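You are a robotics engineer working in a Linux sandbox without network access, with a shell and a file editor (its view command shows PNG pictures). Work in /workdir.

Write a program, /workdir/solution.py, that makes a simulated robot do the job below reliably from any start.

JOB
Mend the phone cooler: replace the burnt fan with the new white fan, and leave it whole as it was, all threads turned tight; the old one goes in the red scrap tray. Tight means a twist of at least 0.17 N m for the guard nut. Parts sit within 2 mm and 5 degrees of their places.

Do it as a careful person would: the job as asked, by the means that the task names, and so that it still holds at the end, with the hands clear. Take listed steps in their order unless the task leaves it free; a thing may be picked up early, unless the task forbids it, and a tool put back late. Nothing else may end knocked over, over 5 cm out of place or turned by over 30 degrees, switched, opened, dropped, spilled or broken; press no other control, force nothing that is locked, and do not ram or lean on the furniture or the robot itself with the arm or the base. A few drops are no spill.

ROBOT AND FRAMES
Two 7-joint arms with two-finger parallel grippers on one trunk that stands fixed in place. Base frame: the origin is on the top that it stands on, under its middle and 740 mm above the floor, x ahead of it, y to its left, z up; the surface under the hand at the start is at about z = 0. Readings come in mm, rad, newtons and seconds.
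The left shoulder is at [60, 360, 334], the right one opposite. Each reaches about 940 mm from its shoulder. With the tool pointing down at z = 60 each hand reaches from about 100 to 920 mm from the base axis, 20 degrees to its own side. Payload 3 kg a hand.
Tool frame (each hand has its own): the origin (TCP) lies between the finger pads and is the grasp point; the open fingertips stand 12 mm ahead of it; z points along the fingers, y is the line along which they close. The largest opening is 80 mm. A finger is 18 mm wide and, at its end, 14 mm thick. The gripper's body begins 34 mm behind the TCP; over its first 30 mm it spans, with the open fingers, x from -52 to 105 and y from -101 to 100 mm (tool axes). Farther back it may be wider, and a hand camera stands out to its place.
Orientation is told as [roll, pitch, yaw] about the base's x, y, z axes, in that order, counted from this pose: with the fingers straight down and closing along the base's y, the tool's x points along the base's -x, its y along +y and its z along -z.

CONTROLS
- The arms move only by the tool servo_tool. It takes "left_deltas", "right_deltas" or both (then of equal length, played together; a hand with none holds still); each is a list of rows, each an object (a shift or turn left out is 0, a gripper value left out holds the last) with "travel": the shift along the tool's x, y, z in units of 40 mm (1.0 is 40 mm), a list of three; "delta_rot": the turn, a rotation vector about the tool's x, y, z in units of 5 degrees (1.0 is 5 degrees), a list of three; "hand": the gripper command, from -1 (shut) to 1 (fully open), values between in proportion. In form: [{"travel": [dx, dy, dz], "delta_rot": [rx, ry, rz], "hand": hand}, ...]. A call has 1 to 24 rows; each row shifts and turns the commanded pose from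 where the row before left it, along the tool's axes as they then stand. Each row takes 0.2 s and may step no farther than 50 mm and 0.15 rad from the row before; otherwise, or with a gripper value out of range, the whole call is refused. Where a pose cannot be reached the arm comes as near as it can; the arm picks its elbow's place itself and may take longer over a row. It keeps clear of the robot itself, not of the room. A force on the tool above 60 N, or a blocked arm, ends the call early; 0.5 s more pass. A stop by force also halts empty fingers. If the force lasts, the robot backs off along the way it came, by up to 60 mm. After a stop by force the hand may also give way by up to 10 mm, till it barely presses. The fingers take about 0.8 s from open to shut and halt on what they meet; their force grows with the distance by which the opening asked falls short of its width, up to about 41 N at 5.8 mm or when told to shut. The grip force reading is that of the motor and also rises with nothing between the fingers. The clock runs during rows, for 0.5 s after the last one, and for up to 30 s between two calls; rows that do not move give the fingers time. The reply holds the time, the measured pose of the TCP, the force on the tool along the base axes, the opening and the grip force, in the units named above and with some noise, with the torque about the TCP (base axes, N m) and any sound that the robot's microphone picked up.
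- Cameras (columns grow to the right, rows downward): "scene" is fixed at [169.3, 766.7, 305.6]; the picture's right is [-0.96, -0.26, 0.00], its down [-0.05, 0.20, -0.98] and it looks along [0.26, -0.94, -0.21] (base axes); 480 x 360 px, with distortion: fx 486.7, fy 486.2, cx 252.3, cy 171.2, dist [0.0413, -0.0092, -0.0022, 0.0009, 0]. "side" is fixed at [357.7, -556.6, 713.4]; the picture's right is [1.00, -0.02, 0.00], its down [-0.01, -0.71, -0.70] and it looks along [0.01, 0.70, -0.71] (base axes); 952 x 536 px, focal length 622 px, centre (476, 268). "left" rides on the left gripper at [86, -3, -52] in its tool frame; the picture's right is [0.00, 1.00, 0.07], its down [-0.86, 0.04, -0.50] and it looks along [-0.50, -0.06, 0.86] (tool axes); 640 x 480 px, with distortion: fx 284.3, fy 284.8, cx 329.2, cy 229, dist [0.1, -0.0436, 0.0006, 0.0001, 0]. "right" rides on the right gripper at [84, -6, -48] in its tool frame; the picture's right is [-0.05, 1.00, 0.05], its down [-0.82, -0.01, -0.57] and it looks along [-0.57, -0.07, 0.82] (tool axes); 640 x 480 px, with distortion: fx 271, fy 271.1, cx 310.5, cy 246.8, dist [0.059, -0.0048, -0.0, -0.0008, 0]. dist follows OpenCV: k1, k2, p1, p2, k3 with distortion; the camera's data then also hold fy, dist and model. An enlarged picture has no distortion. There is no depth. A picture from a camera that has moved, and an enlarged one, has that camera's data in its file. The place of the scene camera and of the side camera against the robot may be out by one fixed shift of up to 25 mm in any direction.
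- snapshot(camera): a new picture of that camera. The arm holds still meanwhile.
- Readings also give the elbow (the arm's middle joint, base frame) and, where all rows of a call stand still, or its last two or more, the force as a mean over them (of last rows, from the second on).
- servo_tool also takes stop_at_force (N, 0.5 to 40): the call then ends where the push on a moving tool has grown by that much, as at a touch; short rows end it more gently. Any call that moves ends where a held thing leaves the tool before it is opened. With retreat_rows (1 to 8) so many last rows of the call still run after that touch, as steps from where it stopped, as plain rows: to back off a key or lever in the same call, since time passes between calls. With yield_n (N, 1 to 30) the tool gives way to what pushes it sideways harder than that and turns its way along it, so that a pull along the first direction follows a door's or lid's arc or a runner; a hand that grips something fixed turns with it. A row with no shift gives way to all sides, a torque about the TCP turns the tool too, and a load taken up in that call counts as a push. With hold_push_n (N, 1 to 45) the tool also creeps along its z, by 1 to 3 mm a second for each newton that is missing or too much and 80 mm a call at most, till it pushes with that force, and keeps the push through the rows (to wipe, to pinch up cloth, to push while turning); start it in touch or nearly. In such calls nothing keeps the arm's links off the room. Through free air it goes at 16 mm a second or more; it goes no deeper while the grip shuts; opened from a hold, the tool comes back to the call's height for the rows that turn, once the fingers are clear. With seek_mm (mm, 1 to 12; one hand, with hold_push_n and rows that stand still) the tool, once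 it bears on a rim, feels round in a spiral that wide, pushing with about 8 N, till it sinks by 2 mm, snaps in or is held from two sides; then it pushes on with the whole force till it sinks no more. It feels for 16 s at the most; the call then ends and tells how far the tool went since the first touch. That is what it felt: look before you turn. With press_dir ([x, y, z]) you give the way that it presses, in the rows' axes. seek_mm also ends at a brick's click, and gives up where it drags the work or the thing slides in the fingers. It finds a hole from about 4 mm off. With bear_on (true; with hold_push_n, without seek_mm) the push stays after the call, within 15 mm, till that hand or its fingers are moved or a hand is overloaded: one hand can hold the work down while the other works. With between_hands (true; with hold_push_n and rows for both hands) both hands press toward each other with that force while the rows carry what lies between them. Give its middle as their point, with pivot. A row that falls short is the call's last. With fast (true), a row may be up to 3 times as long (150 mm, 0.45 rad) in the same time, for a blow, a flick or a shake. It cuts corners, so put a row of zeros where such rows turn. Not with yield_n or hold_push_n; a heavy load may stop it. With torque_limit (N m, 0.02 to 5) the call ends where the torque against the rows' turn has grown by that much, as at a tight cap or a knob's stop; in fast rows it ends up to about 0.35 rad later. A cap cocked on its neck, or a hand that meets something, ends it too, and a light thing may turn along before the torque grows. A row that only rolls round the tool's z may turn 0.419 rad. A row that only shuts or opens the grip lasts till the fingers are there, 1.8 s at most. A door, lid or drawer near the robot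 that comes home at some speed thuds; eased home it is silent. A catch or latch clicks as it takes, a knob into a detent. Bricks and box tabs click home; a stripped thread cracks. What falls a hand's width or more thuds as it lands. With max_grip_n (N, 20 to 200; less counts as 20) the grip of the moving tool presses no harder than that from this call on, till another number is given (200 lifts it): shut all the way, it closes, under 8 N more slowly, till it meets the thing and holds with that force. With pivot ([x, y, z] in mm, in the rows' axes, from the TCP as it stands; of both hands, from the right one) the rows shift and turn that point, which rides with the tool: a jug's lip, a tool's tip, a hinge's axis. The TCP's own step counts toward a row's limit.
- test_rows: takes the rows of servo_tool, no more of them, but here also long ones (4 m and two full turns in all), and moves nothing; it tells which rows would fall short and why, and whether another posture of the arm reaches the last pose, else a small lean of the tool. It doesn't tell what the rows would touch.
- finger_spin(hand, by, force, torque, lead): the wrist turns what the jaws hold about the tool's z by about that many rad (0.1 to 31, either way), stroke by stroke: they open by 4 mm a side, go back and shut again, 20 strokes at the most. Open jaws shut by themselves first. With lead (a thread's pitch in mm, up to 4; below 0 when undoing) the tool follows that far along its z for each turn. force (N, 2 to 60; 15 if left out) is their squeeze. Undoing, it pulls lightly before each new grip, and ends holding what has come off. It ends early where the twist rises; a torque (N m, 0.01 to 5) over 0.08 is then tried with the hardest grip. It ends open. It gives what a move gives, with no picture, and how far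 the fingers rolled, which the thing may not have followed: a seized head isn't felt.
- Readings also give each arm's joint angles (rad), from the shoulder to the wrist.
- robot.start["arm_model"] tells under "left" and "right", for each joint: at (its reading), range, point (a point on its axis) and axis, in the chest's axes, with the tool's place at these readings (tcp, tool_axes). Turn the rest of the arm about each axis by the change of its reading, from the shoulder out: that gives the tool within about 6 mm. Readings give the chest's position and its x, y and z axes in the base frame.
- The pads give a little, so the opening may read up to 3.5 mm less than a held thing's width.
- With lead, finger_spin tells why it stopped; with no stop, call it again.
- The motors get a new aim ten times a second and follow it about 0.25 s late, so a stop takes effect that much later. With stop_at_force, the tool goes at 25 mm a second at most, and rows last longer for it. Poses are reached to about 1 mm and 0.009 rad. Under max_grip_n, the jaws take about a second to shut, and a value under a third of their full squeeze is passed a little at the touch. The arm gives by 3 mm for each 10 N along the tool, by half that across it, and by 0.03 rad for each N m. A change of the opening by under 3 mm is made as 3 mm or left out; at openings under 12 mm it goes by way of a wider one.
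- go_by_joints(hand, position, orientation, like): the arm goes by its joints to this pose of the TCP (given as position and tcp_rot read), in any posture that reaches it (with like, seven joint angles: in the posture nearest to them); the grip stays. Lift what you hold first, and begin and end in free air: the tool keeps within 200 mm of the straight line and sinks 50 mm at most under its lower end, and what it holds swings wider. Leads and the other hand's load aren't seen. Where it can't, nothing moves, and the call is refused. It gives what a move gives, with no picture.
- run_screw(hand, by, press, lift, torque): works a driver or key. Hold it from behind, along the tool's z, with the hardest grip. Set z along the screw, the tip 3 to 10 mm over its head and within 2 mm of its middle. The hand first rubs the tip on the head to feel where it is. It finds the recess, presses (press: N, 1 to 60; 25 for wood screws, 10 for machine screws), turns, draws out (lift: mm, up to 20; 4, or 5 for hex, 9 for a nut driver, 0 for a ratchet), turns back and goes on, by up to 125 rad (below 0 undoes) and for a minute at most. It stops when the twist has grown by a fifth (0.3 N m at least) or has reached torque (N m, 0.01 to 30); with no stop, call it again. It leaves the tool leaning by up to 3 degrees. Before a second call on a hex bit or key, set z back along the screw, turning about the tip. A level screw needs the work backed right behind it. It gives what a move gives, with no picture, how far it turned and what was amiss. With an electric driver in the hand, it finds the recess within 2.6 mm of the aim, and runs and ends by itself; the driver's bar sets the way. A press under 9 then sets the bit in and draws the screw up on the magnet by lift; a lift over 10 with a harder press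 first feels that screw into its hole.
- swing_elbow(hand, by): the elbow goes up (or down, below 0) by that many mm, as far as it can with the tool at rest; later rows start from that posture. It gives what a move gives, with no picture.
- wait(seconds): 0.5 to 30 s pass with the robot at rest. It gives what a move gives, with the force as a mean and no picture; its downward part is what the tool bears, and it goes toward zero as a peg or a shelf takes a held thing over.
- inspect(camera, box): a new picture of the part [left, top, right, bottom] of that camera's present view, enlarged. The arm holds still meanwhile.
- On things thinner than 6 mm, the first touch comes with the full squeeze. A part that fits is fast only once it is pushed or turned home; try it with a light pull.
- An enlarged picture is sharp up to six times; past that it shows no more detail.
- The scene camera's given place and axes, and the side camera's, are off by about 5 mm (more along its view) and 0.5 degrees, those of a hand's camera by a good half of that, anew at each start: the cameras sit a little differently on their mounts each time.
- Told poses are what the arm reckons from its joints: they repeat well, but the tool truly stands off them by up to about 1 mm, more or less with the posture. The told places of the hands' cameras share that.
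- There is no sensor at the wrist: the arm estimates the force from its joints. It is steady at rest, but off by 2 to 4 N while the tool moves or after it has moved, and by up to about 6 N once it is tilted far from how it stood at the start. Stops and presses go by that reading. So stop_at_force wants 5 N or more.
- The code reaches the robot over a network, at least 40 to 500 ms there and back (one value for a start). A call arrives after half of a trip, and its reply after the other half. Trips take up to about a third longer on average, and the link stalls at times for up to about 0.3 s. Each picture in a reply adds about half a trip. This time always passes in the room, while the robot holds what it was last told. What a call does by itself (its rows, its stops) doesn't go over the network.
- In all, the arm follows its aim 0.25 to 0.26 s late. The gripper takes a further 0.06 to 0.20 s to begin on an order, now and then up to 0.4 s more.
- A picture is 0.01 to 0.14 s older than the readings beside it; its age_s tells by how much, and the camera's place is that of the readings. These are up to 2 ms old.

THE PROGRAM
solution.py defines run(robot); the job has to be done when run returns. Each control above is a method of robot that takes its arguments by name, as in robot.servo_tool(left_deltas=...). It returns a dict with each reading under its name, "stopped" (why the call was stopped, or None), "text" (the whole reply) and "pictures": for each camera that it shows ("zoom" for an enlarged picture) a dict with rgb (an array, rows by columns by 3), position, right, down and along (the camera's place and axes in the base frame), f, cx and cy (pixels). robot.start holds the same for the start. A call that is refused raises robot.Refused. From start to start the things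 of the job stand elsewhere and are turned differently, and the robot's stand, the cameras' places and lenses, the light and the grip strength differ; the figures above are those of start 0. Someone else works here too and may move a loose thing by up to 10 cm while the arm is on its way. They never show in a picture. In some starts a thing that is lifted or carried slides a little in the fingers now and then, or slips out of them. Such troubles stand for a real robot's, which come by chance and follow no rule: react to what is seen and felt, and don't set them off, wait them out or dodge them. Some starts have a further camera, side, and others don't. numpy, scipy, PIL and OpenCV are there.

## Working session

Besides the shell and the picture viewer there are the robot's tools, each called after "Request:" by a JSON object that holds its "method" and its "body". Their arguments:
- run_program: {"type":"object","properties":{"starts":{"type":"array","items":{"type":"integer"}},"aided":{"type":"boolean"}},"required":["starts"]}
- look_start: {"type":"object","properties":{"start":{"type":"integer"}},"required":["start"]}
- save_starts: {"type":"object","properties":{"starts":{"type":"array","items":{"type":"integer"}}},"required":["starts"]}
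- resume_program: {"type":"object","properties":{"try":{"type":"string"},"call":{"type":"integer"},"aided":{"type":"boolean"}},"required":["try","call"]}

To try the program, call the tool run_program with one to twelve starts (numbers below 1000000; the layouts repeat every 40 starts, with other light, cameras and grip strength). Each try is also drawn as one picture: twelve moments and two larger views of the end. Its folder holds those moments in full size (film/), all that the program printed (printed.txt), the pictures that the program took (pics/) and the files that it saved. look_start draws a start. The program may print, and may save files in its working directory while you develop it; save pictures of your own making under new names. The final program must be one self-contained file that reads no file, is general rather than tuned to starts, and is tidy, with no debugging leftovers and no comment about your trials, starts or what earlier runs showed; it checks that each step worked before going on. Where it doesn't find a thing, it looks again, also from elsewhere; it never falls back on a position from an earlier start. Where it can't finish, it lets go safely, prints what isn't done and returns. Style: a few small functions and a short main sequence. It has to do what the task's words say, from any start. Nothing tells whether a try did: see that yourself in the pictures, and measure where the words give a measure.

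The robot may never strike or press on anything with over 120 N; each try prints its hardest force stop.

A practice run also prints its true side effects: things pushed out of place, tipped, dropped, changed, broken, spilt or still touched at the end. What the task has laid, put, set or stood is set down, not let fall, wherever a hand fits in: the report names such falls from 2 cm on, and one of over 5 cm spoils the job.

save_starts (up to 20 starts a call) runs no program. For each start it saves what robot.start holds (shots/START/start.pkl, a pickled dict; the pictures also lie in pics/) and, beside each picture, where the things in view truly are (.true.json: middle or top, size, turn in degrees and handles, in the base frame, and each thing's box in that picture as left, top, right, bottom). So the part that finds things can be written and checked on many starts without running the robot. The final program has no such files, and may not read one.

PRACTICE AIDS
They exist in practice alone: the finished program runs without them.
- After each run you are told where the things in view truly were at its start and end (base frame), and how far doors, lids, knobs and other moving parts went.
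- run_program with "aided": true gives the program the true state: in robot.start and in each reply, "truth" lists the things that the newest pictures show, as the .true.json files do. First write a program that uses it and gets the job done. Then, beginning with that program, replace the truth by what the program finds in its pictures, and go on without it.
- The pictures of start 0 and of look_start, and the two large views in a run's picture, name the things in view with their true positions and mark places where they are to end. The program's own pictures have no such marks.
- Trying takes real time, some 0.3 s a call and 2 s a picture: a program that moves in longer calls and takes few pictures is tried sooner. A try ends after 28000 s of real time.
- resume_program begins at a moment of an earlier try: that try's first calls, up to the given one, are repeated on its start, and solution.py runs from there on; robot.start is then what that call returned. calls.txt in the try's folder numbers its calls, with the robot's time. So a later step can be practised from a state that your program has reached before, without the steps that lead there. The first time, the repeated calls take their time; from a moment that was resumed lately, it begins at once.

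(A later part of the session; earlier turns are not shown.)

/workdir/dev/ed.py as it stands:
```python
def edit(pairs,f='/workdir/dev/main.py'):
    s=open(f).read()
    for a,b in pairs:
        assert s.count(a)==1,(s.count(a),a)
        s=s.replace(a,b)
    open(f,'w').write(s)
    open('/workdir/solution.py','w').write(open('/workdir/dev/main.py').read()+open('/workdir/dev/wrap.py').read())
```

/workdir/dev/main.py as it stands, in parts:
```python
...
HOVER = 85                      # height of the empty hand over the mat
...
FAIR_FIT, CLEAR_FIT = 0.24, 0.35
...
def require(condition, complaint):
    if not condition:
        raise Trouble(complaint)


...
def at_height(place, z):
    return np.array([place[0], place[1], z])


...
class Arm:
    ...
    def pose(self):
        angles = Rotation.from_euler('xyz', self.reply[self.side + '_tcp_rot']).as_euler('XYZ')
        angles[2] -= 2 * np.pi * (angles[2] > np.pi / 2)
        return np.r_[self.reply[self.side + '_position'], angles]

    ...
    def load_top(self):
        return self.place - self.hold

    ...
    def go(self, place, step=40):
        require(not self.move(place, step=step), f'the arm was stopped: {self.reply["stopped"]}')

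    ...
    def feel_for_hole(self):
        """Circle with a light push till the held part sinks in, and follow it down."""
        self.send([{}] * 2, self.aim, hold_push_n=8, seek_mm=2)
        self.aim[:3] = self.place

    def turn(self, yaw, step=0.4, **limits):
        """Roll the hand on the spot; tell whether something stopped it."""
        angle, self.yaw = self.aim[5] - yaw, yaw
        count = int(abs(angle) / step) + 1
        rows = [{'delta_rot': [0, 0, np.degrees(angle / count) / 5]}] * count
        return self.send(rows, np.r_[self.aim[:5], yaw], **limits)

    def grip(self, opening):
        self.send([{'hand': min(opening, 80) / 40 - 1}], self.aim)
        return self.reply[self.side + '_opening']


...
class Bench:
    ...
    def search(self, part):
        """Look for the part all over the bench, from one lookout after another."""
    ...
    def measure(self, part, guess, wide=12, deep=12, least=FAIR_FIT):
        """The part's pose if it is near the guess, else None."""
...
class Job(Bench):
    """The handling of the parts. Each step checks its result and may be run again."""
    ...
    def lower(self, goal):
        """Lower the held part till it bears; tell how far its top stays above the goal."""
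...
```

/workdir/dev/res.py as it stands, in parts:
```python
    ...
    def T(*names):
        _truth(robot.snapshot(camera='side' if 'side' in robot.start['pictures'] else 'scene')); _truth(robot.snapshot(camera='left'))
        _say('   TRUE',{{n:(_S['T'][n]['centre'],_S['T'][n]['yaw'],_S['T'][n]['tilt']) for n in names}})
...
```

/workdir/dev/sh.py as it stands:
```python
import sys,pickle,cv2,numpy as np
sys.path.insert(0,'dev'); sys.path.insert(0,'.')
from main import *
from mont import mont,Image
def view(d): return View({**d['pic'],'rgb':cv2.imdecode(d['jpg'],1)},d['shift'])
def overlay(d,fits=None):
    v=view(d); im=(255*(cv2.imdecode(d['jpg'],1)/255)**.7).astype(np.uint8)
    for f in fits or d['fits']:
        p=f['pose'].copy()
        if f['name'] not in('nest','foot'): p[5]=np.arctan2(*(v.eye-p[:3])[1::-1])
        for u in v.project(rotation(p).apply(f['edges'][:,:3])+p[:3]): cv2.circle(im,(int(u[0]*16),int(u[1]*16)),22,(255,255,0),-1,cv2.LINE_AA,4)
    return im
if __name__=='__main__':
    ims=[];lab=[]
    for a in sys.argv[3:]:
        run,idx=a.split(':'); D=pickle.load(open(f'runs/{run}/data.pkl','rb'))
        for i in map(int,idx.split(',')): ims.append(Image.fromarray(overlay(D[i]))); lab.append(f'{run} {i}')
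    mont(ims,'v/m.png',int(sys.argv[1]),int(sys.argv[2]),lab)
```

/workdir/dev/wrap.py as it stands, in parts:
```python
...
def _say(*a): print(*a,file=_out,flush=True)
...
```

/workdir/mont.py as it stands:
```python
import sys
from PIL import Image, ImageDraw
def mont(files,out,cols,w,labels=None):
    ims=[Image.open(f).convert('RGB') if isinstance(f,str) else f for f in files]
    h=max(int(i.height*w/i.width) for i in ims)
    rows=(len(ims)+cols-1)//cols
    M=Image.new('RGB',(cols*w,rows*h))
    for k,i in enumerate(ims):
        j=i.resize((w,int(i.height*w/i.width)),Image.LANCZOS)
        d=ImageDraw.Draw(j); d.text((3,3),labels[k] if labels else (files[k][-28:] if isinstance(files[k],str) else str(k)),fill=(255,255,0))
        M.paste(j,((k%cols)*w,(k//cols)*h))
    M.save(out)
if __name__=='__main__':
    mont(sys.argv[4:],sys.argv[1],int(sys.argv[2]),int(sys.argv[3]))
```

```bash
cd /workdir && grep -n "60 N\|above 60\|force on the tool" runs/045_start211/log.txt | cut -c1-300 | head; echo; ./lg 045_start210 "STEP nest_cooler" 40 200; echo -----;  ./lg 045_start210 "STEP fit_cover" 40 200; echo ----; ./lg 045_start218 "STEP fit_nut" 30 200
```

```text
121:    t505.9 [260.5  75.6  18.5] yaw 0 off [ 0.3 -0.4 19.7] F[1.1, -1.0, 1.7] Tz 0.22 op 60.8 {'stop_at_force': 8} row 11 the force on the tool passed its limit at 60 N (the readings are from after the stop) ['stops so far: 1, the hardest at 60 N']
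122:    t507.0 [260.4  75.5  18.5] yaw 0 off [ 0.2 -0.4  0. ] F[0.5, -1.3, 1.1] Tz 0.21 op 72.9   ['stops so far: 1, the hardest at 60 N']
123:    t509.3 [260.5  76.4  90. ] yaw 0 off [ 0.3  0.6 -0.7] F[2.1, -1.6, 1.8] Tz 0.1 op 72.9   ['stops so far: 1, the hardest at 60 N']
124:    t510.8 [356.6  -3.7  90.5] yaw 0 off [ 0.5 -0.1 -0.2] F[3.5, -0.4, 1.3] Tz 0.02 op 72.9   ['stops so far: 1, the hardest at 60 N']
125:    t511.7 [356.3  -3.3  90.7] yaw 0 off [0.1 0.3 0. ] F[3.6, -0.5, 1.3] Tz 0.03 op 72.9   ['stops so far: 1, the hardest at 60 N']
127:    t513.1 [356.2  -3.3  90.7] yaw 0 off [-0.   0.3  0. ] F[3.7, -0.7, 1.3] Tz 0.03 op 72.9   ['stops so far: 1, the hardest at 60 N']
128:    t516.0 [355.   -3.5 330. ] yaw 0 off [-1.2  0.   0. ] F[1.7, -1.6, 1.0] Tz 0.03 op 72.9   ['stops so far: 1, the hardest at 60 N']
129:    t517.3 [299.5  60.  329.4] yaw -0 off [-0.5  0.  -0.6] F[1.6, -0.4, 0.0] Tz 0.14 op 72.9   ['stops so far: 1, the hardest at 60 N']
130:    t518.2 [299.2  59.2 329.6] yaw 0 off [-0.7 -0.8 -0.3] F[1.2, -0.3, 0.2] Tz 0.17 op 72.9   ['stops so far: 1, the hardest at 60 N']
131:    t521.0 [299.2  59.2 329.6] yaw 0 off [-0.6 -0.7 -0.3] F[1.3, -0.3, 0.2] Tz 0.17 op 72.9   ['stops so far: 1, the hardest at 60 N']

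STEP nest_cooler t 65.9
 [13] nest [339.6 166. 13.2] [0. 0. 5.] sc 0.82 rel [ 0.2 0.4 -80. ] 
 [14] cover [314.7 279. 47.5] [0. 0.3 0. ] sc 0.63 rel [ -0.5 0.3 -45.8] 
 [15] foot [314.7 279. 47.5] [ 0. 0.3 -33.5] sc 0.20 rel [ -0.4 0.3 -45.8] 
 [16] nut [313.9 279.3 61.4] [ 0.1 -0.1 0. ] sc 0.60 rel [ -1.2 0.6 -31.9] 
 t80.7 [313.8 279.2 63.7] yaw -0 off [-0.1 -0.1 -0.1] op 24.4 
 [17] nut [340.9 167.1 66.5] [-0.1 -0.3 0. ] sc 0.57 rel [ 1.9 1.4 -11.3] 
 t88.0 [337.5 164.4 77.6] yaw 38 off [-0.2 -0.2 17.8] op 23.5 F8 row 3 FORCE 
 [18] cover [339.6 165.5 53.1] [-0.2 0.3 0. ] sc 0.61 rel [ 0.3 -0.7 -39.6] 
 [19] foot [339.6 165.5 53.1] [-0.2 0.3 -5.7] sc 0.18 rel [ 0.3 -0.7 -39.6] 
 TROUBLE the cooler does not stand where it should
 [20] nest [339.4 165.9 13.5] [0. 0. 5.] sc 0.47 rel [ 0.1 -0.2 -79.6] 
 [21] cover [339.4 165.3 53. ] [0. 0.2 0. ] sc 0.61 rel [ 0.1 -0.8 -40.1] 
 [22] foot [339.4 165.3 53. ] [ 0. 0.2 -5.1] sc 0.19 rel [ 0.1 -0.8 -40.1] 
 [23] nut [338.8 165.5 66.7] [ 0.1 -0.3 0. ] sc 0.63 rel [ -0.5 -0.6 -26.4] 
 t107.8 [338.8 165.1 69. ] yaw 0 off [-0. -0.4 -0.1] op 24.1 
 [24] nut [339.7 165.9 81. ] [0. 0.4 0. ] sc 0.56 rel [-0.1 0.1 -2.4] 
 t115.6 [339.9 165.3 63.7] yaw 10 off [ 0.3 -0.5 12.8] op 24.1 F8 row 12 FORCE 
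 [25] cover [340.3 166.4 47.5] [-0.1 0.2 0. ] sc 0.62 rel [ 0.5 0.1 -45.2] 
 [26] foot [340.3 166.4 47.5] [-0.1 0.2 5.2] sc 0.26 rel [ 0.5 -0. -45.2] 
 [27] nut [339.7 166.4 61.2] [ 0.3 -0.1 0. ] sc 0.61 rel [ -0.1 -0. -31.5] 
 t123.1 [339.8 166.4 92.7] yaw 10 off [ 0.1 0.3 -0.1] op 0.0 
 t128.1 [339.6 166.2 73.6] yaw 10 off [-0.1 -0.2 9.7] op 0.0 F7 row 15 FORCE 
 [28] nest [339.6 165.9 13.4] [0. 0. 4.9] sc 0.58 rel [ 0. -0.3 -79. ] 
 [29] cover [340.5 166.4 47.6] [-0. 0.2 0. ] sc 0.62 rel [ 1. 0.2 -44.8] 
 [30] foot [340.5 166.4 47.6] [-0. 0.2 5.3] sc 0.27 rel [ 1. 0.2 -44.8] 
 -> True mat 8.2 u 1.063 shift [ 2.5 -0.2 3.9] 
STEP undo_nut t 132.4
 [31] nut [339.9 166.2 61.3] [ 0.4 -0.1 0. ] sc 0.57 rel [ -0.8 -0.6 -32.2] 
 [32] nest [339.5 166. 13.4] [0. 0. 4.9] sc 0.57 rel [ 0. -0.1 -79.9] 
 [33] cover [340.6 166.4 47.5] [-0.1 0.2 0. ] sc 0.63 rel [ 0.1 -0.3 -45.9] 
 [34] foot [340.6 166.4 47.5] [-0.1 0.2 5.1] sc 0.27 rel [ 0.1 -0.4 -45.9] 
 [35] nut [339.9 166.4 61.3] [ 0.2 -0. 0. ] sc 0.61 rel [ -0.6 -0.4 -32.1] 
 t148.7 [339.3 165.4 63.3] yaw -180 off [-0.2 -0.5 -0.3] op 24.4 
 [36] nut [339.1 165.8 62. ] [0.1 0.5 0. ] sc 0.58 rel [-0.3 0.1 -1.8] 
 t157.6 [339.6 166. 64.6] yaw -180 off [0.1 0.1 0.1] op 24.4 
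 [37] nut [339.5 165.9 62.6] [-0. 0.4 0. ] sc 0.58 rel [ 0.3 0. -2.5] 
 t166.4 [339.7 165.9 64.8] yaw -180 off [ 0.2 -0.1 -0.1] op 24.4 
 [38] nut [339.3 165.9 63.1] [0.1 0.4 0. ] sc 0.59 rel [-0.5 -0. -2.2] 
 t175.3 [339.7 165.4 65.6] yaw -180 off [ 0.2 -0.6 0.1] op 24.4 
-----
STEP fit_cover t 456.0
 [81] cover [385.6 42.2 16.9] [-0.2 0.3 0. ] sc 0.55 rel [ -0.2 -0. -75.8] 
 [82] cover [385.6 42.1 16.8] [-0.1 0.2 0. ] sc 0.56 rel [ -0.2 -0.1 -75.8] 
 [83] nest [339.7 166.1 13.3] [0. 0. 4.9] sc 0.73 rel [ 0.4 0.2 -80.3] 
 [84] shroud [245. 84.4 33.3] [0. 0.4 0. ] sc 0.61 rel [ -0.3 -0.2 -59.6] 
 t474.0 [245. 84.3 31.4] yaw 0 off [ 0. -0.1 0.6] op 60.0 
 t477.4 [277.9 104. 85.6] yaw -0 off [-102.2 -61. 0.8] op 3.2 row 4 the held thing left the tool 
 TROUBLE the arm was stopped: stopped in row 4 (left hand): the held thing left the tool; the commanded pose is now the measured one
 t478.2 [277.9 104. 85.6] yaw -0 off [ 0. -0.1 0.7] op 0.0 
 [85] cover [385.6 42.1 16.7] [-0.1 0.3 0. ] sc 0.55 rel [ 0.2 0.3 -77. ] 
 [86] cover [385.6 42.1 16.7] [-0.1 0.3 0. ] sc 0.56 rel [ 0.2 0.3 -76.9] 
 [87] nest [339.7 165.9 13.4] [0. 0. 4.9] sc 0.72 rel [ 0.4 0.2 -80.3] 
 [88] shroud [262.4 94.4 32.9] [-0.2 0.5 0. ] sc 0.60 rel [ 17.2 9.9 -60.6] 
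 [89] shroud [262.6 94.5 33.2] [-0.2 0.5 0. ] sc 0.60 rel [ 0.1 0.4 -60.3] 
 t501.6 [262.6 94.7 31.2] yaw -0 off [0. 0.2 0.5] op 60.0 
 [90] white fan [340.1 164.9 36. ] [0.1 0.4 0. ] sc 0.40 rel [-40.1 -0.1 -48.9] 
 [91] shroud [340.5 165.1 86.9] [0. 0.2 0. ] sc 0.48 rel [ 0.1 -0.1 1.6] 
 t518.5 [340.2 165.4 37.8] yaw -0 off [ 0.3 -0.1 24.9] op 60.0 F8 row 3 FORCE 
 [92] shroud [340.4 166.6 39.3] [0.1 0.4 0. ] sc 0.56 rel [ 0.9 1.3 -53.3] 
 t529.0 [340.9 166.6 51.6] yaw -0 off [ 0.5 -0. 12. ] op 47.8 F22 row 13 FORCE 
 [93] shroud [340.3 166.3 39.1] [0.1 0.5 0. ] sc 0.56 rel [ 0.1 -0.4 -54.4] 
 [94] nest [339.5 165.9 13.2] [0. 0. 5.] sc 0.56 rel [ -0.7 -0.8 -80.3] 
 [95] cover [385.6 42.2 17. ] [0.1 0.3 0. ] sc 0.56 rel [ 0.7 -0.2 -75.8] 
 t542.6 [385.1 42.7 20.8] yaw -0 off [-0.5 0.5 9.6] op 76.0 F8 row 7 FORCE 
 t544.3 [385.1 42.7 20.8] yaw -0 off [-0.4 0.4 0. ] op 59.7 
 [96] shroud [340.6 166.5 39.3] [-0.1 0.2 0. ] sc 0.56 rel [-39.6 1. -59.9] 
 [97] cover [340.4 166.1 89.4] [0.1 0.1 0. ] sc 0.46 rel [ 1. 0.2 -9.6] 
 t559.4 [339. 165.8 64.6] yaw -0 off [-0.1 -0.2 12.9] op 59.2 F8 row 19 FORCE 
 t563.2 [339.8 166.6 56.9] yaw -0 off [ 0.7 0.6 -7.7] op 59.2 {'hold_push_n': 8, 'seek_mm': 2} row 2 it sank and bears again, or is held from two sides ['the left tool went since the first touch: [0.6
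 [98] cover [340.5 166.5 47.7] [-0.1 0.4 0. ] sc 0.60 rel [ -1. 0.1 -45.4] 
 t573.3 [340.5 166. 60. ] yaw -0 off [ 0. -0.5 12. ] op 47.3 F22 row 13 FORCE 
 [99] cover [340.7 166.6 47.5] [-0. 0.2 0. ] sc 0.59 rel [ 0.4 0.3 -44.8] 
 [100] cover [340.7 166.6 47.5] [-0.1 0.2 0. ] sc 0.59 rel [ 0.4 0.3 -44.8] 
 -> True mat 8.1 u 1.063 shift [ 2.5 -0.2 3.9] 
STEP fit_nut t 576.8
 [101] nest [339.6 166.4 13.6] [0. 0. 5.] sc 0.54 rel [ 0.2 0.4 -79.8] 
 [102] nut [324. 42.1 21.6] [0.1 0.1 0. ] sc 0.61 rel [ 1.1 0.5 -71.1] 
 [103] nest [339.5 166.1 13.5] [0. 0. 4.9] sc 0.54 rel [ 0.2 -0.4 -79.8] 
 [104] nut [323.9 41.8 21.9] [0. 0.3 0. ] sc 0.62 rel [ -0.2 -0.5 -71. ] 
 t595.1 [324. 41.6 24.9] yaw -0 off [ 0.1 -0.1 0.5] op 24.4 
----
STEP fit_nut t 462.8
 [71] nest [369.2 54.4 9. ] [ 0. 0. 84.7] sc 0.54 rel [ -0.3 0.2 -79.5] 
 [72] nut [307.1 -54.6 16.9] [-0.5 -0.1 0. ] sc 0.61 rel [ 1. -1. -71.4] 
 [73] nest [369.4 54.4 9.1] [ 0. 0. 84.7] sc 0.55 rel [ -0.5 0. -79.4] 
 [74] nut [307. -54.6 17. ] [-0.1 0.1 0. ] sc 0.62 rel [ 1. -0.1 -71.6] 
 t482.8 [306.5 -54.4 19.3] yaw -1 off [-0.4 0.2 -0.3] op 23.8 
 [75] cover [368.4 55.6 42.2] [-0.3 0.1 0. ] sc 0.57 rel [-40.1 2. -29.4] 
 [76] nut [370.3 54.7 69.2] [-0.4 0.2 0. ] sc 0.56 rel [ 0.8 0.1 -2.4] 
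 t495.7 [369. 54.5 65.7] yaw -1 off [ 0.8 -0.4 21.3] op 23.8 F8 row 6 FORCE 
 [77] nest [369.4 54.3 9.1] [ 0. 0. 84.7] sc 0.56 rel [ 0.3 0.5 -79.6] 
 [78] nut [383.2 62.7 68.2] [-0.6 17.4 0. ] sc 0.20 rel [ 14.1 8.9 -20.5] 
 [80] nut [252.4 21.9 19.2] [0.4 1. 0. ] sc 0.72 rel [ -46.5 -39.4 -310.1] 
 [81] nut [249.9 27.1 68. ] [ 1.9 22.4 0. ] sc 0.12 rel [ 1.5 0.6 -21.1] 
 [83] nut [252.7 21.6 17.9] [-2. -0. 0.] sc 0.73 rel [ -47.1 -38.4 -312.5] 
 [84] nut [255.8 26.6 62.2] [ 2.1 22.1 0. ] sc 0.12 rel [ 6.9 0.1 -26. ] 
 [86] nut [252.7 21.5 18.2] [-0.1 -0.3 0. ] sc 0.74 rel [ -46.7 -38.3 -311.5] 
 [87] nut [252.6 22.7 16.7] [-0.7 -0.3 0. ] sc 0.62 rel [ 0.4 3.1 -71.5] 
 TROUBLE the nut is not on the post
 [88] nest [369.3 54.1 8.9] [ 0. 0. 84.7] sc 0.53 rel [ -0.6 0.8 -80.5] 
 [89] nut [253. 22.8 16.7] [-0.1 -0.5 0. ] sc 0.62 rel [ -0. -0.1 -72.1] 
 [90] nest [369.3 54.2 8.8] [ 0. 0. 84.7] sc 0.54 rel [ -0.4 1.2 -80.4] 
 [91] nut [252.6 22.7 17. ] [-0.1 -0.4 0. ] sc 0.63 rel [ -0.2 -1. -72.4] 
 t565.9 [253.1 22.8 19.9] yaw -1 off [0.4 0.1 0.1] op 23.1 
 [92] cover [370.5 54.2 42.5] [-0.3 0.3 0. ] sc 0.52 rel [-37.6 0.5 -29.6] 
 [93] nut [369.4 53.8 69. ] [-0.5 0.1 0. ] sc 0.55 rel [-0.7 0.1 -3. ] 
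 t579.0 [370.9 53.8 63.9] yaw -1 off [ 0.3 -0.3 18.8] op 23.1 F8 row 6 FORCE 
 [94] nest [369.4 54.3 8.9] [ 0. 0. 84.6] sc 0.52 rel [ -0.9 0.6 -79.4] 
 [95] nut [369.8 53.9 60.6] [-0.3 0. 0. ] sc 0.66 rel [ -0.5 0.2 -27.7] 
 -> True mat 3.9 u 1.031 shift [-4.7 -1.2 4.3] 
STEP tighten_nut t 584.8
```

```bash
cd /workdir && python dev/sh.py 3 420 045_start218:75,76,77,78,80,87 && grep -n "doubt" dev/main.py && grep -n "nut \[" runs/045_start211/log.txt | sed -n '18,32p' | cut -c1-120; grep -A3 -B3 "t495.7" runs/045_start218/log.txt | cut -c1-220; grep -n "" runs/045_start218/calls.txt | awk -F'[: ]' '{print}' | sed -n '365,385p' | cut -c1-200
```

```text
321:        self.doubt = 50         # how far that height and the camera's may be out
377:        above_mat = pose[2] > self.mat + min(part.height, 8) - self.doubt
502:        self.mat, self.doubt = self.locate(self.nest)[2] - self.nest.top, 3.5
64:  [41] nut [ 320.8 -123.4   72.7] [ 0.  -0.1  0. ] sc 0.55 rel [-0.8  0.1 -2.3] 
199:  [95] nut [ 322.8 -124.6   18.9] [ 0.2 -0.7  0. ] sc 0.62 rel [  1.1  -0.1 -71.4] 
205:  [97] nut [ 323.  -124.5   18.8] [ 0.5 -0.7  0. ] sc 0.61 rel [ -0.7  -0.3 -71.3] 
217:  [99] nut [355.2  -3.3  71.6] [-0.1 -0.1  0. ] sc 0.53 rel [-0.3 -0.  -2.2] 
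225:  [101] nut [356.5  -3.7  64.5] [ 0.1 -0.2  0. ] sc 0.65 rel [  0.7  -0.  -26.3] 
231:  [103] nut [356.4  -3.7  64.5] [ 0.3 -0.3  0. ] sc 0.63 rel [  0.6  -0.  -26.3] 
243:  [104] nut [355.2  -3.7  63.8] [-0.1 -0.1  0. ] sc 0.57 rel [-0.6  0.3 -2.9] 
255:  [105] nut [355.5  -3.9  63.4] [ 0.1 -0.3  0. ] sc 0.57 rel [-0.1  0.5 -3.1] 
267:  [106] nut [355.4  -3.8  62.9] [ 0.  -0.3  0. ] sc 0.55 rel [-0.7  0.4 -3.6] 
279:  [107] nut [355.4  -3.7  62.4] [0.2 0.1 0. ] sc 0.56 rel [-0.6  0.4 -2.8] 
290:  [108] nut [355.5  -3.9  62. ] [ 0.2 -0.1  0. ] sc 0.57 rel [-0.7  0.1 -3. ] 
301:  [109] nut [355.4  -4.   61.4] [ 0.1 -0.2  0. ] sc 0.57 rel [-0.4  0.3 -3.4] 
312:  [110] nut [355.3  -3.9  61.1] [ 0.  -0.1  0. ] sc 0.56 rel [-0.3  0.1 -3.1] 
323:  [111] nut [355.8  -3.8  60.4] [-0.1 -0.4  0. ] sc 0.55 rel [-0.2  1.  -3.3] 
334:  [112] nut [355.3  -3.8  60. ] [-0.3 -0.4  0. ] sc 0.53 rel [-0.5  0.1 -3.3] 
    t482.8 [306.5 -54.4  19.3] yaw -1 off [-0.4  0.2 -0.3] F[1.9, -1.2, -0.5] Tz 0.09 op 23.8   
  [75] cover [368.4  55.6  42.2] [-0.3  0.1  0. ] sc 0.57 rel [-40.1   2.  -29.4] 
  [76] nut [370.3  54.7  69.2] [-0.4  0.2  0. ] sc 0.56 rel [ 0.8  0.1 -2.4] 
    t495.7 [369.   54.5  65.7] yaw -1 off [ 0.8 -0.4 21.3] F[1.4, -0.6, 1.5] Tz -0.01 op 23.8 {'stop_at_force': 8} row 6 FORCE 
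  [77] nest [369.4  54.3   9.1] [ 0.   0.  84.7] sc 0.56 rel [  0.3   0.5 -79.6] 
  [78] nut [383.2  62.7  68.2] [-0.6 17.4  0. ] sc 0.20 rel [ 14.1   8.9 -20.5] 
  [80] nut [252.4  21.9  19.2] [0.4 1.  0. ] sc 0.72 rel [ -46.5  -39.4 -310.1] 
365:365 499.2 s servo_tool
366:366 500.2 s servo_tool
367:367 500.4 s inspect
368:368 501.6 s servo_tool
369:369 501.8 s inspect
370:370 503.0 s servo_tool
371:371 505.7 s servo_tool
372:372 507.0 s servo_tool
373:373 507.9 s servo_tool
374:374 508.2 s inspect
375:375 510.1 s servo_tool
376:376 510.3 s inspect
377:377 511.8 s servo_tool
378:378 514.3 s servo_tool
379:379 515.2 s servo_tool
380:380 515.5 s inspect
381:381 516.7 s servo_tool
382:382 519.5 s servo_tool
383:383 520.6 s servo_tool
384:384 521.5 s servo_tool
385:385 521.7 s inspect
```

View /workdir/v/m.png

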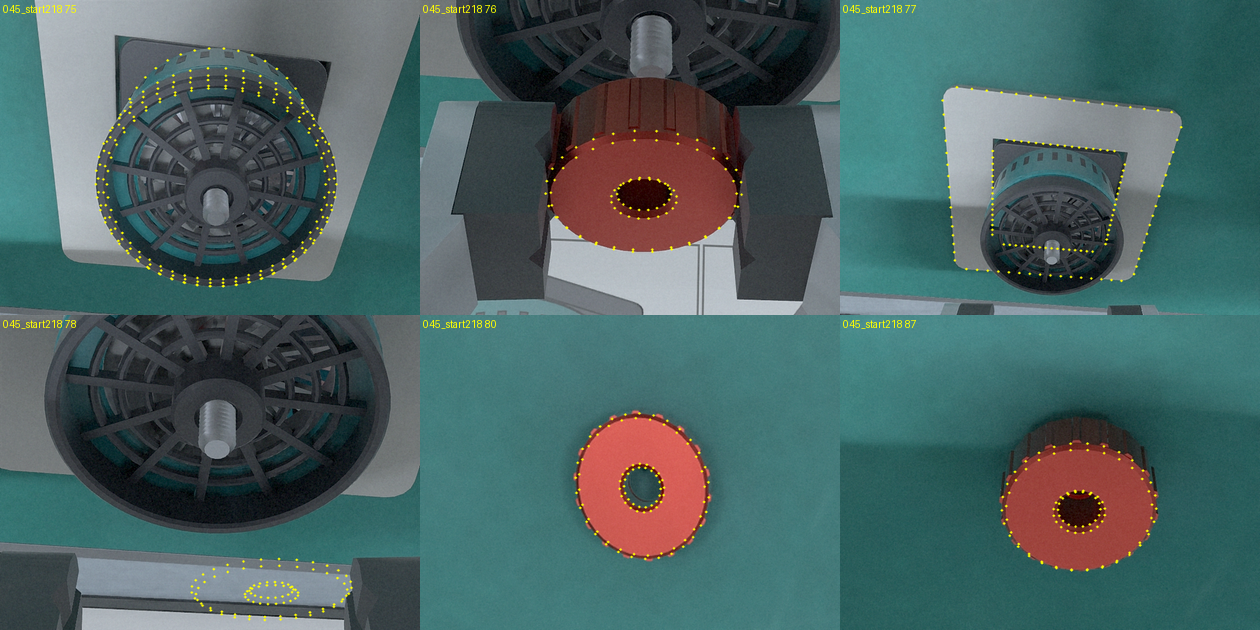

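```bash
cd /workdir && cat > dev/nutgap.py <<'EOF'
import glob,re,numpy as np
num=r'[-\d.]+'
for r in sorted(glob.glob('runs/03[6-9]*')+glob.glob('runs/04*')):
    try: L=open(r+'/log.txt').read().split('\n')
    except: continue
    st='';mat=u=None; held=None; out=[]
    for i,l in enumerate(L):
        if l.startswith('STEP'): st=l.split()[1]
        m=re.search(r'mat (%s) u (%s)'%(num,num),l)
        if m: mat,u=map(float,m.groups())
        if st!='fit_nut': continue
        m=re.search(r'\] nut \[([^\]]*)\] \[([^\]]*)\] sc (\S+) rel \[([^\]]*)\]',l)
        if m:
            p=np.array(m.group(1).split(),float); rel=np.array(m.group(4).split(),float); a=np.array(m.group(2).split(),float)
            if out and out[-1].startswith('touch'): out.append(f'seen {p[2]-mat-49*u:.1f} d{np.round(p[:2]-tp,1)} tilt {np.hypot(*a[:2]):.1f} sc{m.group(3)}')
            held=rel
        m=re.search(r't[\d.]+ \[([^\]]*)\].*op (2\d\.\d).*FORCE',l)
        if m and held is not None:
            p=np.array(m.group(1).split(),float); tp=(p+held)[:2]
            out.append(f'touch {p[2]+held[2]-mat-49*u:.1f}')
    print(r[5:],u,' | '.join(out))
EOF
python dev/nutgap.py
```

```text
036_start18 1.035 touch 6.4 | seen 5.9 d[ 0.2 -0.1] tilt 0.3 sc0.67
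036_start19 0.963 touch 5.1 | seen 5.1 d[0.6 0.2] tilt 0.1 sc0.65
036_start20 0.981 touch 5.3 | seen 5.2 d[ 0.1 -0.1] tilt 0.2 sc0.63
036_start21 1.046 touch 7.0 | seen 6.8 d[-0.8  0.1] tilt 0.2 sc0.64
036_start22 0.976 touch 4.9 | seen 5.4 d[ 0.8 -0.5] tilt 0.7 sc0.67
036_start23 1.037 touch 7.0 | seen 7.0 d[ 0.5 -0.1] tilt 0.3 sc0.65
036_start24 0.993 touch 5.8 | seen 5.4 d[0.4 0.1] tilt 0.2 sc0.64
036_start25 1.058 touch 7.7 | seen 7.5 d[0.1 0.3] tilt 0.5 sc0.64
036_start26 0.972 touch 6.8 | seen 7.0 d[-0.1 -0.3] tilt 0.1 sc0.68
036_start35 1.032 touch 7.2 | seen 7.3 d[-0.1  0.1] tilt 0.1 sc0.67
037_start27 0.97 touch 6.3 | seen 6.3 d[0.2 0. ] tilt 0.3 sc0.66
037_start28 0.96 touch 6.7 | seen 6.9 d[ 0.4 -0.1] tilt 0.3 sc0.64
037_start29 1.045 touch 6.8 | seen 6.5 d[ 0.3 -0.1] tilt 0.2 sc0.65
037_start30 1.034 touch 7.4 | seen 7.3 d[-0.6  0.4] tilt 0.3 sc0.64
037_start31 1.008 touch 4.8 | seen 4.6 d[0.4 0.1] tilt 0.5 sc0.67
037_start32 0.956 touch 6.0 | seen 6.1 d[ 0.  -0.1] tilt 0.3 sc0.62
037_start33 0.977 touch 6.1 | seen 5.8 d[0. 0.] tilt 0.5 sc0.65
037_start34 0.949 touch 6.1 | seen 6.4 d[-0.5 -0.2] tilt 0.0 sc0.65
037_start37 0.927 touch 5.7 | seen 5.8 d[0.4 0.1] tilt 0.5 sc0.65
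037_start38 1.031 touch 5.4 | seen 5.4 d[ 0.6 -0.1] tilt 0.3 sc0.68
037_start39 0.976 touch 6.0 | seen 6.7 d[-1.6  1.1] tilt 0.3 sc0.66
038_start39 None 
039_start39 None 
040_start200 1.003 touch 6.2 | seen 6.6 d[-0.2 -0.1] tilt 0.4 sc0.65
040_start201 1.049 touch 7.2 | seen 7.2 d[0.4 0. ] tilt 0.2 sc0.68
040_start202 1.054 touch 6.5 | seen 6.7 d[ 0.  -0.2] tilt 0.2 sc0.65
040_start203 1.032 
040_start204 0.928 touch 6.4 | seen 6.3 d[0.6 0.1] tilt 0.2 sc0.67
040_start205 1.02 touch 7.0 | seen 7.3 d[-0.  -0.2] tilt 0.3 sc0.67
040_start206 0.922 touch 4.6 | seen 4.5 d[0.2 0. ] tilt 0.5 sc0.66
040_start207 0.952 touch 5.2 | seen 5.4 d[-0.4  0. ] tilt 0.1 sc0.65
040_start208 1.016 touch 6.8 | seen 7.3 d[0.3 0.2] tilt 0.2 sc0.66
040_start209 1.049 touch 7.7 | seen 6.0 d[1.1 0.2] tilt 0.4 sc0.65
041_start208 None 
042_start39 None 
043_start43 1.033 
043_start44 0.927 
043_start45 1.012 
043_start46 0.925 touch 4.7 | seen 4.7 d[0.5 0.2] tilt 0.5 sc0.68 | touch 4.8 | seen 12.6 d[-127.6  201.2] tilt 0.1 sc0.54 | touch 4.8 | seen 12.8 d[-10.3 -99.9] tilt 0.3 sc0.54 | touch 5.4 | seen 12.2 d[  47.1 -148.2] tilt 0.2 sc0.53 | touch 4.9 | seen 4.9 d[0.3 0.6] tilt 0.4 sc0.66 | touch 5.2 | seen 11.8 d[-125.    38.9] tilt 0.2 sc0.54 | touch 5.0 | seen 13.5 d[ -3.9 164.6] tilt 0.2 sc0.54 | touch 4.9 | seen 13.0 d[ -9.8 -85.9] tilt 0.1 sc0.53 | touch 5.3 | seen 4.7 d[-0.1  0. ] tilt 0.3 sc0.65
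043_start47 0.951 touch 5.0 | seen 5.2 d[0.  0.2] tilt 0.6 sc0.64
043_start48 1.016 
043_start49 1.049 touch 8.6 | seen 5.9 d[-0.4  0. ] tilt 0.2 sc0.68
043_start50 1.061 
043_start51 1.049 touch 7.8 | seen 7.5 d[ 0.2 -0.1] tilt 0.2 sc0.67
043_start52 0.979 touch 5.7 | seen 5.7 d[0.6 0.1] tilt 0.2 sc0.65
044_start43 1.031 
044_start44 0.926 touch 5.4 | seen 5.4 d[0.2 0.1] tilt 0.3 sc0.67
044_start46 0.924 
044_start47 0.952 
044_start48 1.014 
044_start51 1.048 touch 7.4 | seen 7.4 d[0.4 0.1] tilt 0.4 sc0.67
044_start53 1.01 touch 7.5 | seen 7.2 d[0.4 0. ] tilt 0.5 sc0.64
044_start54 0.95 touch 6.2 | seen 6.2 d[0.5 0. ] tilt 0.2 sc0.64
044_start55 1.063 
044_start56 1.02 
045_start210 1.063 touch 6.4 | seen 6.4 d[ 0.5 -0.4] tilt 0.1 sc0.66
045_start211 1.051 touch 7.4 | seen 7.3 d[0.4 0. ] tilt 0.2 sc0.65
045_start212 0.982 touch 5.4 | seen 5.3 d[ 0.  -0.1] tilt 0.4 sc0.64
045_start213 1.005 touch 7.3 | seen 7.3 d[-0.2  0.2] tilt 0.1 sc0.64
045_start214 0.952 touch 6.5 | seen 6.3 d[ 0.  -0.1] tilt 0.8 sc0.64
045_start215 1.064 touch 6.9 | seen 6.8 d[ 0.7 -0.1] tilt 0.6 sc0.63
045_start216 1.019 touch 5.9 | seen 5.5 d[ 0.5 -0.1] tilt 0.5 sc0.66
045_start217 0.981 touch 7.8 | seen 5.2 d[-0.3  0.6] tilt 0.4 sc0.66
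045_start218 1.031 touch 8.9 | seen 13.8 d[13.4  8.1] tilt 17.4 sc0.20 | touch 6.5 | seen 6.2 d[-0.4  0. ] tilt 0.3 sc0.66
045_start219 0.964 touch 5.8 | seen 5.6 d[ 0.7 -0.4] tilt 0.3 sc0.64
045_start239 0.975 touch 6.9 | seen 6.8 d[0.  0.5] tilt 0.2 sc0.67
045_start243 1.033 touch 5.6 | seen 5.2 d[0.1 0.3] tilt 0.6 sc0.64
```

```bash
cd /workdir && cat dev/res.py; cat dev/ed.py; awk '$2>=486 && $2<=500' runs/045_start218/calls.txt; grep -n "STEP fit_nut" -A14 runs/045_start217/log.txt | cut -c1-200
```

```text
import sys
# usage: res.py RUN bodyfile : builds a resume experiment with the calibration of that run
import re,numpy as np
L=open(f'/workdir/runs/{sys.argv[1]}/log.txt').read()
m=re.findall(r'-> True mat (\S+) u (\S+) shift \[(.*?)\]',L)[3]; n=re.findall(r'\] nest \[(.*?)\] \[(.*?)\]',L)[-1]
body=sys.stdin.read()
s=open('/workdir/dev/main.py').read()+f'''

def run(robot):
    job=Job(robot); a=job.arm; a.yaw=round(a.pose[5]/(np.pi/2))*np.pi/2; job.mat={m[0]}; job.camera.shift=np.array({list(map(float,m[2].split()))})
    for p in job.parts: p.scale({m[1]})
    job.nest.pose=np.r_[{list(map(float,n[0].split()))},np.radians({list(map(float,n[1].split()))})]
    a.send([{{}}],a.aim)
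    def home(p): p.pose=np.r_[at_height(job.nest.pose,job.mat+p.top),0,0,0]
    def T(*names):
        _truth(robot.snapshot(camera='side' if 'side' in robot.start['pictures'] else 'scene')); _truth(robot.snapshot(camera='left'))
        _say('   TRUE',{{n:(_S['T'][n]['centre'],_S['T'][n]['yaw'],_S['T'][n]['tilt']) for n in names}})
'''+''.join('    '+l+'\n' for l in body.split('\n'))+open('/workdir/dev/wrap.py').read()
s=s.replace("arm.robot.start['pictures'][arm.side]","arm.robot.snapshot(camera=arm.side)['pictures'][arm.side]")
open('/workdir/solution.py','w').write(s)
def edit(pairs,f='/workdir/dev/main.py'):
    s=open(f).read()
    for a,b in pairs:
        assert s.count(a)==1,(s.count(a),a)
        s=s.replace(a,b)
    open(f,'w').write(s)
    open('/workdir/solution.py','w').write(open('/workdir/dev/main.py').read()+open('/workdir/dev/wrap.py').read())
355 488.3 s servo_tool
356 489.3 s servo_tool
357 489.4 s inspect
358 491.4 s servo_tool
359 492.4 s servo_tool
360 492.6 s inspect
361 493.8 s servo_tool
362 495.7 s servo_tool
363 496.8 s servo_tool
364 498.2 s servo_tool
365 499.2 s servo_tool
95:STEP fit_nut t 348.6
96-  [60] nest [326.7  46.1  14.2] [0.  0.  3.8] sc 0.58 rel [ -0.5  -0.  -79.7] 
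97-  [61] nut [234.8 129.7  21.8] [-0.6 -0.1  0. ] sc 0.62 rel [  0.1  -0.3 -72.9] 
98-  [62] nest [326.5  45.9  14.2] [0.  0.  3.7] sc 0.56 rel [  0.1  -0.2 -79.3] 
99-  [63] nut [234.5 129.4  21.8] [-0.3 -0.3  0. ] sc 0.64 rel [ -0.8  -0.1 -72.9] 
100-    t366.0 [233.2 129.9  24.7] yaw 0 off [-1.1  0.4 -0.3] F[-1.2, 1.0, -0.8] Tz -0.06 op 21.9   
101-  [64] cover [327.   45.9  45.9] [-0.3 -0.1  0. ] sc 0.59 rel [-39.4   0.2 -27.6] 
102-  [65] nut [328.   46.2  70.4] [-0.3  0.   0. ] sc 0.53 rel [ 1.3  0.3 -3.1] 
103-    t378.1 [325.6  45.1  68.3] yaw 0 off [ 0.2 -0.5 19.6] F[-0.3, 1.2, 0.5] Tz 0.02 op 21.9 {'stop_at_force': 8} row 5 FORCE 
104-  [66] nest [326.7  45.8  14.2] [0.  0.  3.7] sc 0.54 rel [  0.3   0.1 -80.1] 
105-  [67] nut [326.6  46.   62.6] [-0.2 -0.3  0. ] sc 0.66 rel [  0.2   0.4 -31.8] 
106-  -> True mat 9.3 u 0.981 shift [-1.6  3.5 -3.4] 
107-STEP tighten_nut t 383.3
108-  [68] cover [327.   45.6  45.8] [-0.3 -0.1  0. ] sc 0.51 rel [  0.6   0.  -48.6] 
109-  [69] nut [326.7  46.   62.6] [-0.  -0.5  0. ] sc 0.68 rel [  0.3   0.4 -31.8] 
```

```bash
cd /workdir && python dev/res.py 045_start218 <<'EOF'
T('guard nut','cooler foot')
a.load=job.nut; a.hold=np.array([-0.8,-0.1,2.4])
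a.grip(job.nut.width+12)
T('guard nut','cooler foot')
T('guard nut')
a.go(at_height(a.aim, job.mat + HOVER), step=10)
T('guard nut')
EOF
```

```text
(no output)
```

Request:
{"method": "resume_program", "body": {"try": "045_start218", "call": 362, "aided": true}}

```text
start 218: the program ran to its end; ended at 502 s after 12 calls; force stops 0; side effects: none; picture: runs/046_start218/film.png
truly, at the start (base frame, mm): white fan middle [372.0, -137.0, 9.0], turned 2.0 degrees; fan shroud middle [370.0, 55.0, 22.0], turned -95.0 degrees; fan guard middle [370.0, 55.0, 38.0], turned -95.0 degrees; guard nut middle [370.0, 55.0, 48.0], turned -95.0 degrees; burnt fan middle [370.0, 55.0, 26.0], turned -95.0 degrees; red scrap tray top [393.0, 256.0, 8.0], turned 100.0 degrees; phone cooler leaflet middle [577.0, -37.0, 124.0], turned -94.0 degrees; red scrap tray middle [393.0, 256.0, 19.0], turned 100.0 degrees; parts bin middle [568.0, -384.0, 56.0], turned -106.0 degrees; cooler foot middle [370.0, 55.0, 27.0], turned -95.0 degrees; repair pallet middle [339.0, 57.0, 1.0], turned -95.0 degrees; blue t-shirt middle [371.0, 660.0, 35.0], its own corners (two of the hem, then the upper outer ends) [[277.0, 660.0, -5.0], [383.0, 677.0, -7.0], [279.0, 542.0, 4.0], [308.0, 725.0, -7.0]], the middle of its top edge [477.0, 619.0, -4.0], 12% lying open
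truly, at the end (base frame, mm): heat sink middle [370.0, 54.0, 18.0], turned -94.0 degrees; white fan middle [370.0, 54.0, 26.0], turned 0.0 degrees; fan shroud middle [369.0, 54.0, 22.0], turned -103.0 degrees; fan guard middle [369.0, 54.0, 38.0], turned -102.0 degrees; guard nut middle [352.0, 49.0, 50.0], turned -155.0 degrees; burnt fan middle [393.0, 253.0, 13.0], turned -106.0 degrees; red scrap tray top [393.0, 256.0, 8.0], turned 100.0 degrees; cooler foot middle [369.0, 54.0, 27.0], turned -95.0 degrees; repair pallet middle [338.0, 57.0, 1.0], turned -95.0 degrees; red scrap tray middle [393.0, 256.0, 19.0], turned 100.0 degrees; phone cooler leaflet middle [577.0, -37.0, 124.0], turned -94.0 degrees; parts bin middle [560.0, -585.0, 56.0], turned -113.0 degrees; parts bin middle [568.0, -384.0, 56.0], turned -106.0 degrees
```

```bash
cd /workdir && cat runs/046*/log.txt | cut -c1-220
```

```text
   TRUE {'guard nut': ([370.0, 54.0, 57.0], -94.0, 0), 'cooler foot': ([368.0, 55.0, 27.0], -95.0, 0)}
   TRUE {'guard nut': ([352.0, 49.0, 50.0], -155.0, 71), 'cooler foot': ([369.0, 54.0, 27.0], -95.0, 0)}
   TRUE {'guard nut': ([352.0, 49.0, 50.0], -155.0, 71)}
   TRUE {'guard nut': ([352.0, 49.0, 50.0], -155.0, 71)}
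```

```bash
cd /workdir && python dev/res.py 045_start218 <<'EOF'
T('guard nut','cooler foot','repair pallet')
a.load=job.nut; a.hold=np.array([-0.8,-0.1,2.4])
a.feel_for_hole(); _say(a.reply['text'][:600])
T('guard nut','cooler foot','repair pallet')
a.feel_for_hole(); _say(a.reply['stopped'])
T('guard nut','cooler foot','repair pallet')
a.turn(-np.pi/2, step=0.18, torque_limit=0.3)
T('guard nut','cooler foot','repair pallet')
a.grip(job.nut.width+12)
a.go(at_height(a.aim, job.mat + HOVER), step=10)
T('guard nut','cooler foot','repair pallet')
EOF
awk '$2>=575 && $2<=581' runs/045_start218/calls.txt
```

```text
428 575.6 s servo_tool
429 575.8 s inspect
430 577.0 s servo_tool
431 579.0 s servo_tool
432 580.1 s servo_tool
```

Request:
{"method": "resume_program", "body": {"try": "045_start218", "call": 362, "aided": true}}

```text
start 218: the program ran to its end; ended at 533 s after 17 calls; force stops 0; side effects: none; picture: runs/047_start218/film.png
truly, at the start (base frame, mm): white fan middle [372.0, -137.0, 9.0], turned 2.0 degrees; fan shroud middle [370.0, 55.0, 22.0], turned -95.0 degrees; fan guard middle [370.0, 55.0, 38.0], turned -95.0 degrees; guard nut middle [370.0, 55.0, 48.0], turned -95.0 degrees; burnt fan middle [370.0, 55.0, 26.0], turned -95.0 degrees; red scrap tray top [393.0, 256.0, 8.0], turned 100.0 degrees; phone cooler leaflet middle [577.0, -37.0, 124.0], turned -94.0 degrees; red scrap tray middle [393.0, 256.0, 19.0], turned 100.0 degrees; parts bin middle [568.0, -384.0, 56.0], turned -106.0 degrees; cooler foot middle [370.0, 55.0, 27.0], turned -95.0 degrees; repair pallet middle [339.0, 57.0, 1.0], turned -95.0 degrees; blue t-shirt middle [371.0, 660.0, 35.0], its own corners (two of the hem, then the upper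 outer ends) [[277.0, 660.0, -5.0], [383.0, 677.0, -7.0], [279.0, 542.0, 4.0], [308.0, 725.0, -7.0]], the middle of its top edge [477.0, 619.0, -4.0], 12% lying open
truly, at the end (base frame, mm): heat sink middle [368.0, 54.0, 18.0], turned -95.0 degrees; white fan middle [368.0, 54.0, 26.0], turned 3.0 degrees; fan shroud middle [368.0, 54.0, 22.0], turned -100.0 degrees; fan guard middle [369.0, 54.0, 38.0], turned -101.0 degrees; guard nut middle [368.0, 54.0, 54.0], turned 172.0 degrees; burnt fan middle [393.0, 253.0, 13.0], turned -106.0 degrees; red scrap tray top [393.0, 256.0, 8.0], turned 100.0 degrees; cooler foot middle [368.0, 54.0, 27.0], turned -95.0 degrees; repair pallet middle [338.0, 58.0, 1.0], turned -95.0 degrees; red scrap tray middle [393.0, 256.0, 19.0], turned 100.0 degrees; phone cooler leaflet middle [577.0, -37.0, 124.0], turned -94.0 degrees; parts bin middle [560.0, -585.0, 56.0], turned -113.0 degrees; parts bin middle [568.0, -384.0, 56.0], turned -106.0 degrees
```

```bash
cd /workdir && cat runs/047*/log.txt | grep -v "^left\|^right\|^chest" | cut -c1-420
```

```text
   TRUE {'guard nut': ([370.0, 54.0, 57.0], -94.0, 0), 'cooler foot': ([368.0, 55.0, 27.0], -95.0, 0), 'repair pallet': ([338.0, 57.0, 1.0], -95.0, 0)}
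    t507.4 [366.7  53.6  63.9] yaw -0 off [-2.3 -0.8 -1.8] F[2.6, -0.2, 0.5] Tz 0.08 op 23.4 {'hold_push_n': 8, 'seek_mm': 2} row 2 it sank and bears again, or is held from two sides ['the left tool went since the first touch: [-2.3, -0.7, -1.8]']
t: 507.4
   TRUE {'guard nut': ([368.0, 54.0, 55.0], -96.0, 1), 'cooler foot': ([368.0, 54.0, 28.0], -95.0, 1), 'repair pallet': ([338.0, 58.0, 1.0], -95.0, 0)}
    t525.4 [367.6  54.2  62.9] yaw -2 off [ 0.9  0.6 -1. ] F[0.9, 0.7, 8.7] Tz 0.02 op 23.4 {'hold_push_n': 8, 'seek_mm': 2}  ['the left tool went since the first touch: [0.5, 0.6, -0.4]']
None
   TRUE {'guard nut': ([369.0, 54.0, 54.0], -99.0, 0), 'cooler foot': ([369.0, 54.0, 27.0], -95.0, 0), 'repair pallet': ([338.0, 58.0, 1.0], -95.0, 0)}
   TRUE {'guard nut': ([368.0, 54.0, 54.0], 172.0, 0), 'cooler foot': ([368.0, 54.0, 27.0], -95.0, 0), 'repair pallet': ([338.0, 58.0, 1.0], -95.0, 0)}
    TWIST 0.01 yaw -90 true 172.0
   TRUE {'guard nut': ([368.0, 54.0, 54.0], 172.0, 0), 'cooler foot': ([368.0, 54.0, 27.0], -95.0, 0), 'repair pallet': ([338.0, 58.0, 1.0], -95.0, 0)}
```

```bash
cd /workdir && cp dev/main.py dev/main_v045.py && cat > dev/e15.py <<'EOF'
from ed import edit
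edit([("""                if self.measure(part, likeliest, deep=30, least=CLEAR_FIT) is not None:
                    return likeliest
""","""                pose = self.measure(part, likeliest, deep=30, least=CLEAR_FIT)
                if pose is not None:
                    return likeliest if abs(pose[2] - likeliest[2]) < self.doubt else pose
"""),
("""        if self.lower(at_height(post, self.mat + part.top)) > 4 and part is not self.nut:
            self.arm.feel_for_hole()
            require(self.arm.load_top[2] < self.mat + self.nut.top,
""","""        if self.lower(at_height(post, self.mat + part.top)) > 4:
            self.arm.feel_for_hole()
            require(part is self.nut or self.arm.load_top[2] < self.mat + self.nut.top,
""")])
EOF
cd dev && python e15.py && cat > off.py <<'EOF'


# ---- practice only: set the nut down off the post's axis, to exercise the feeling ----
_lw=Job.lower
def _lower(self,goal):
    if _S.get('step')=='fit_nut':
        rng=np.random.default_rng(int(abs(self.arm.robot.start['pictures']['left']['f'])*100))
        a=rng.uniform(0,7); r=rng.choice([0,1.2,1.8]); goal=goal+[r*np.cos(a),r*np.sin(a),0]; print('OFFSET',r)
    return _lw(self,goal)
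Job.lower=_lower
EOF
cat main.py wrap.py off.py > ../solution.py
```

```text
(no output)
```

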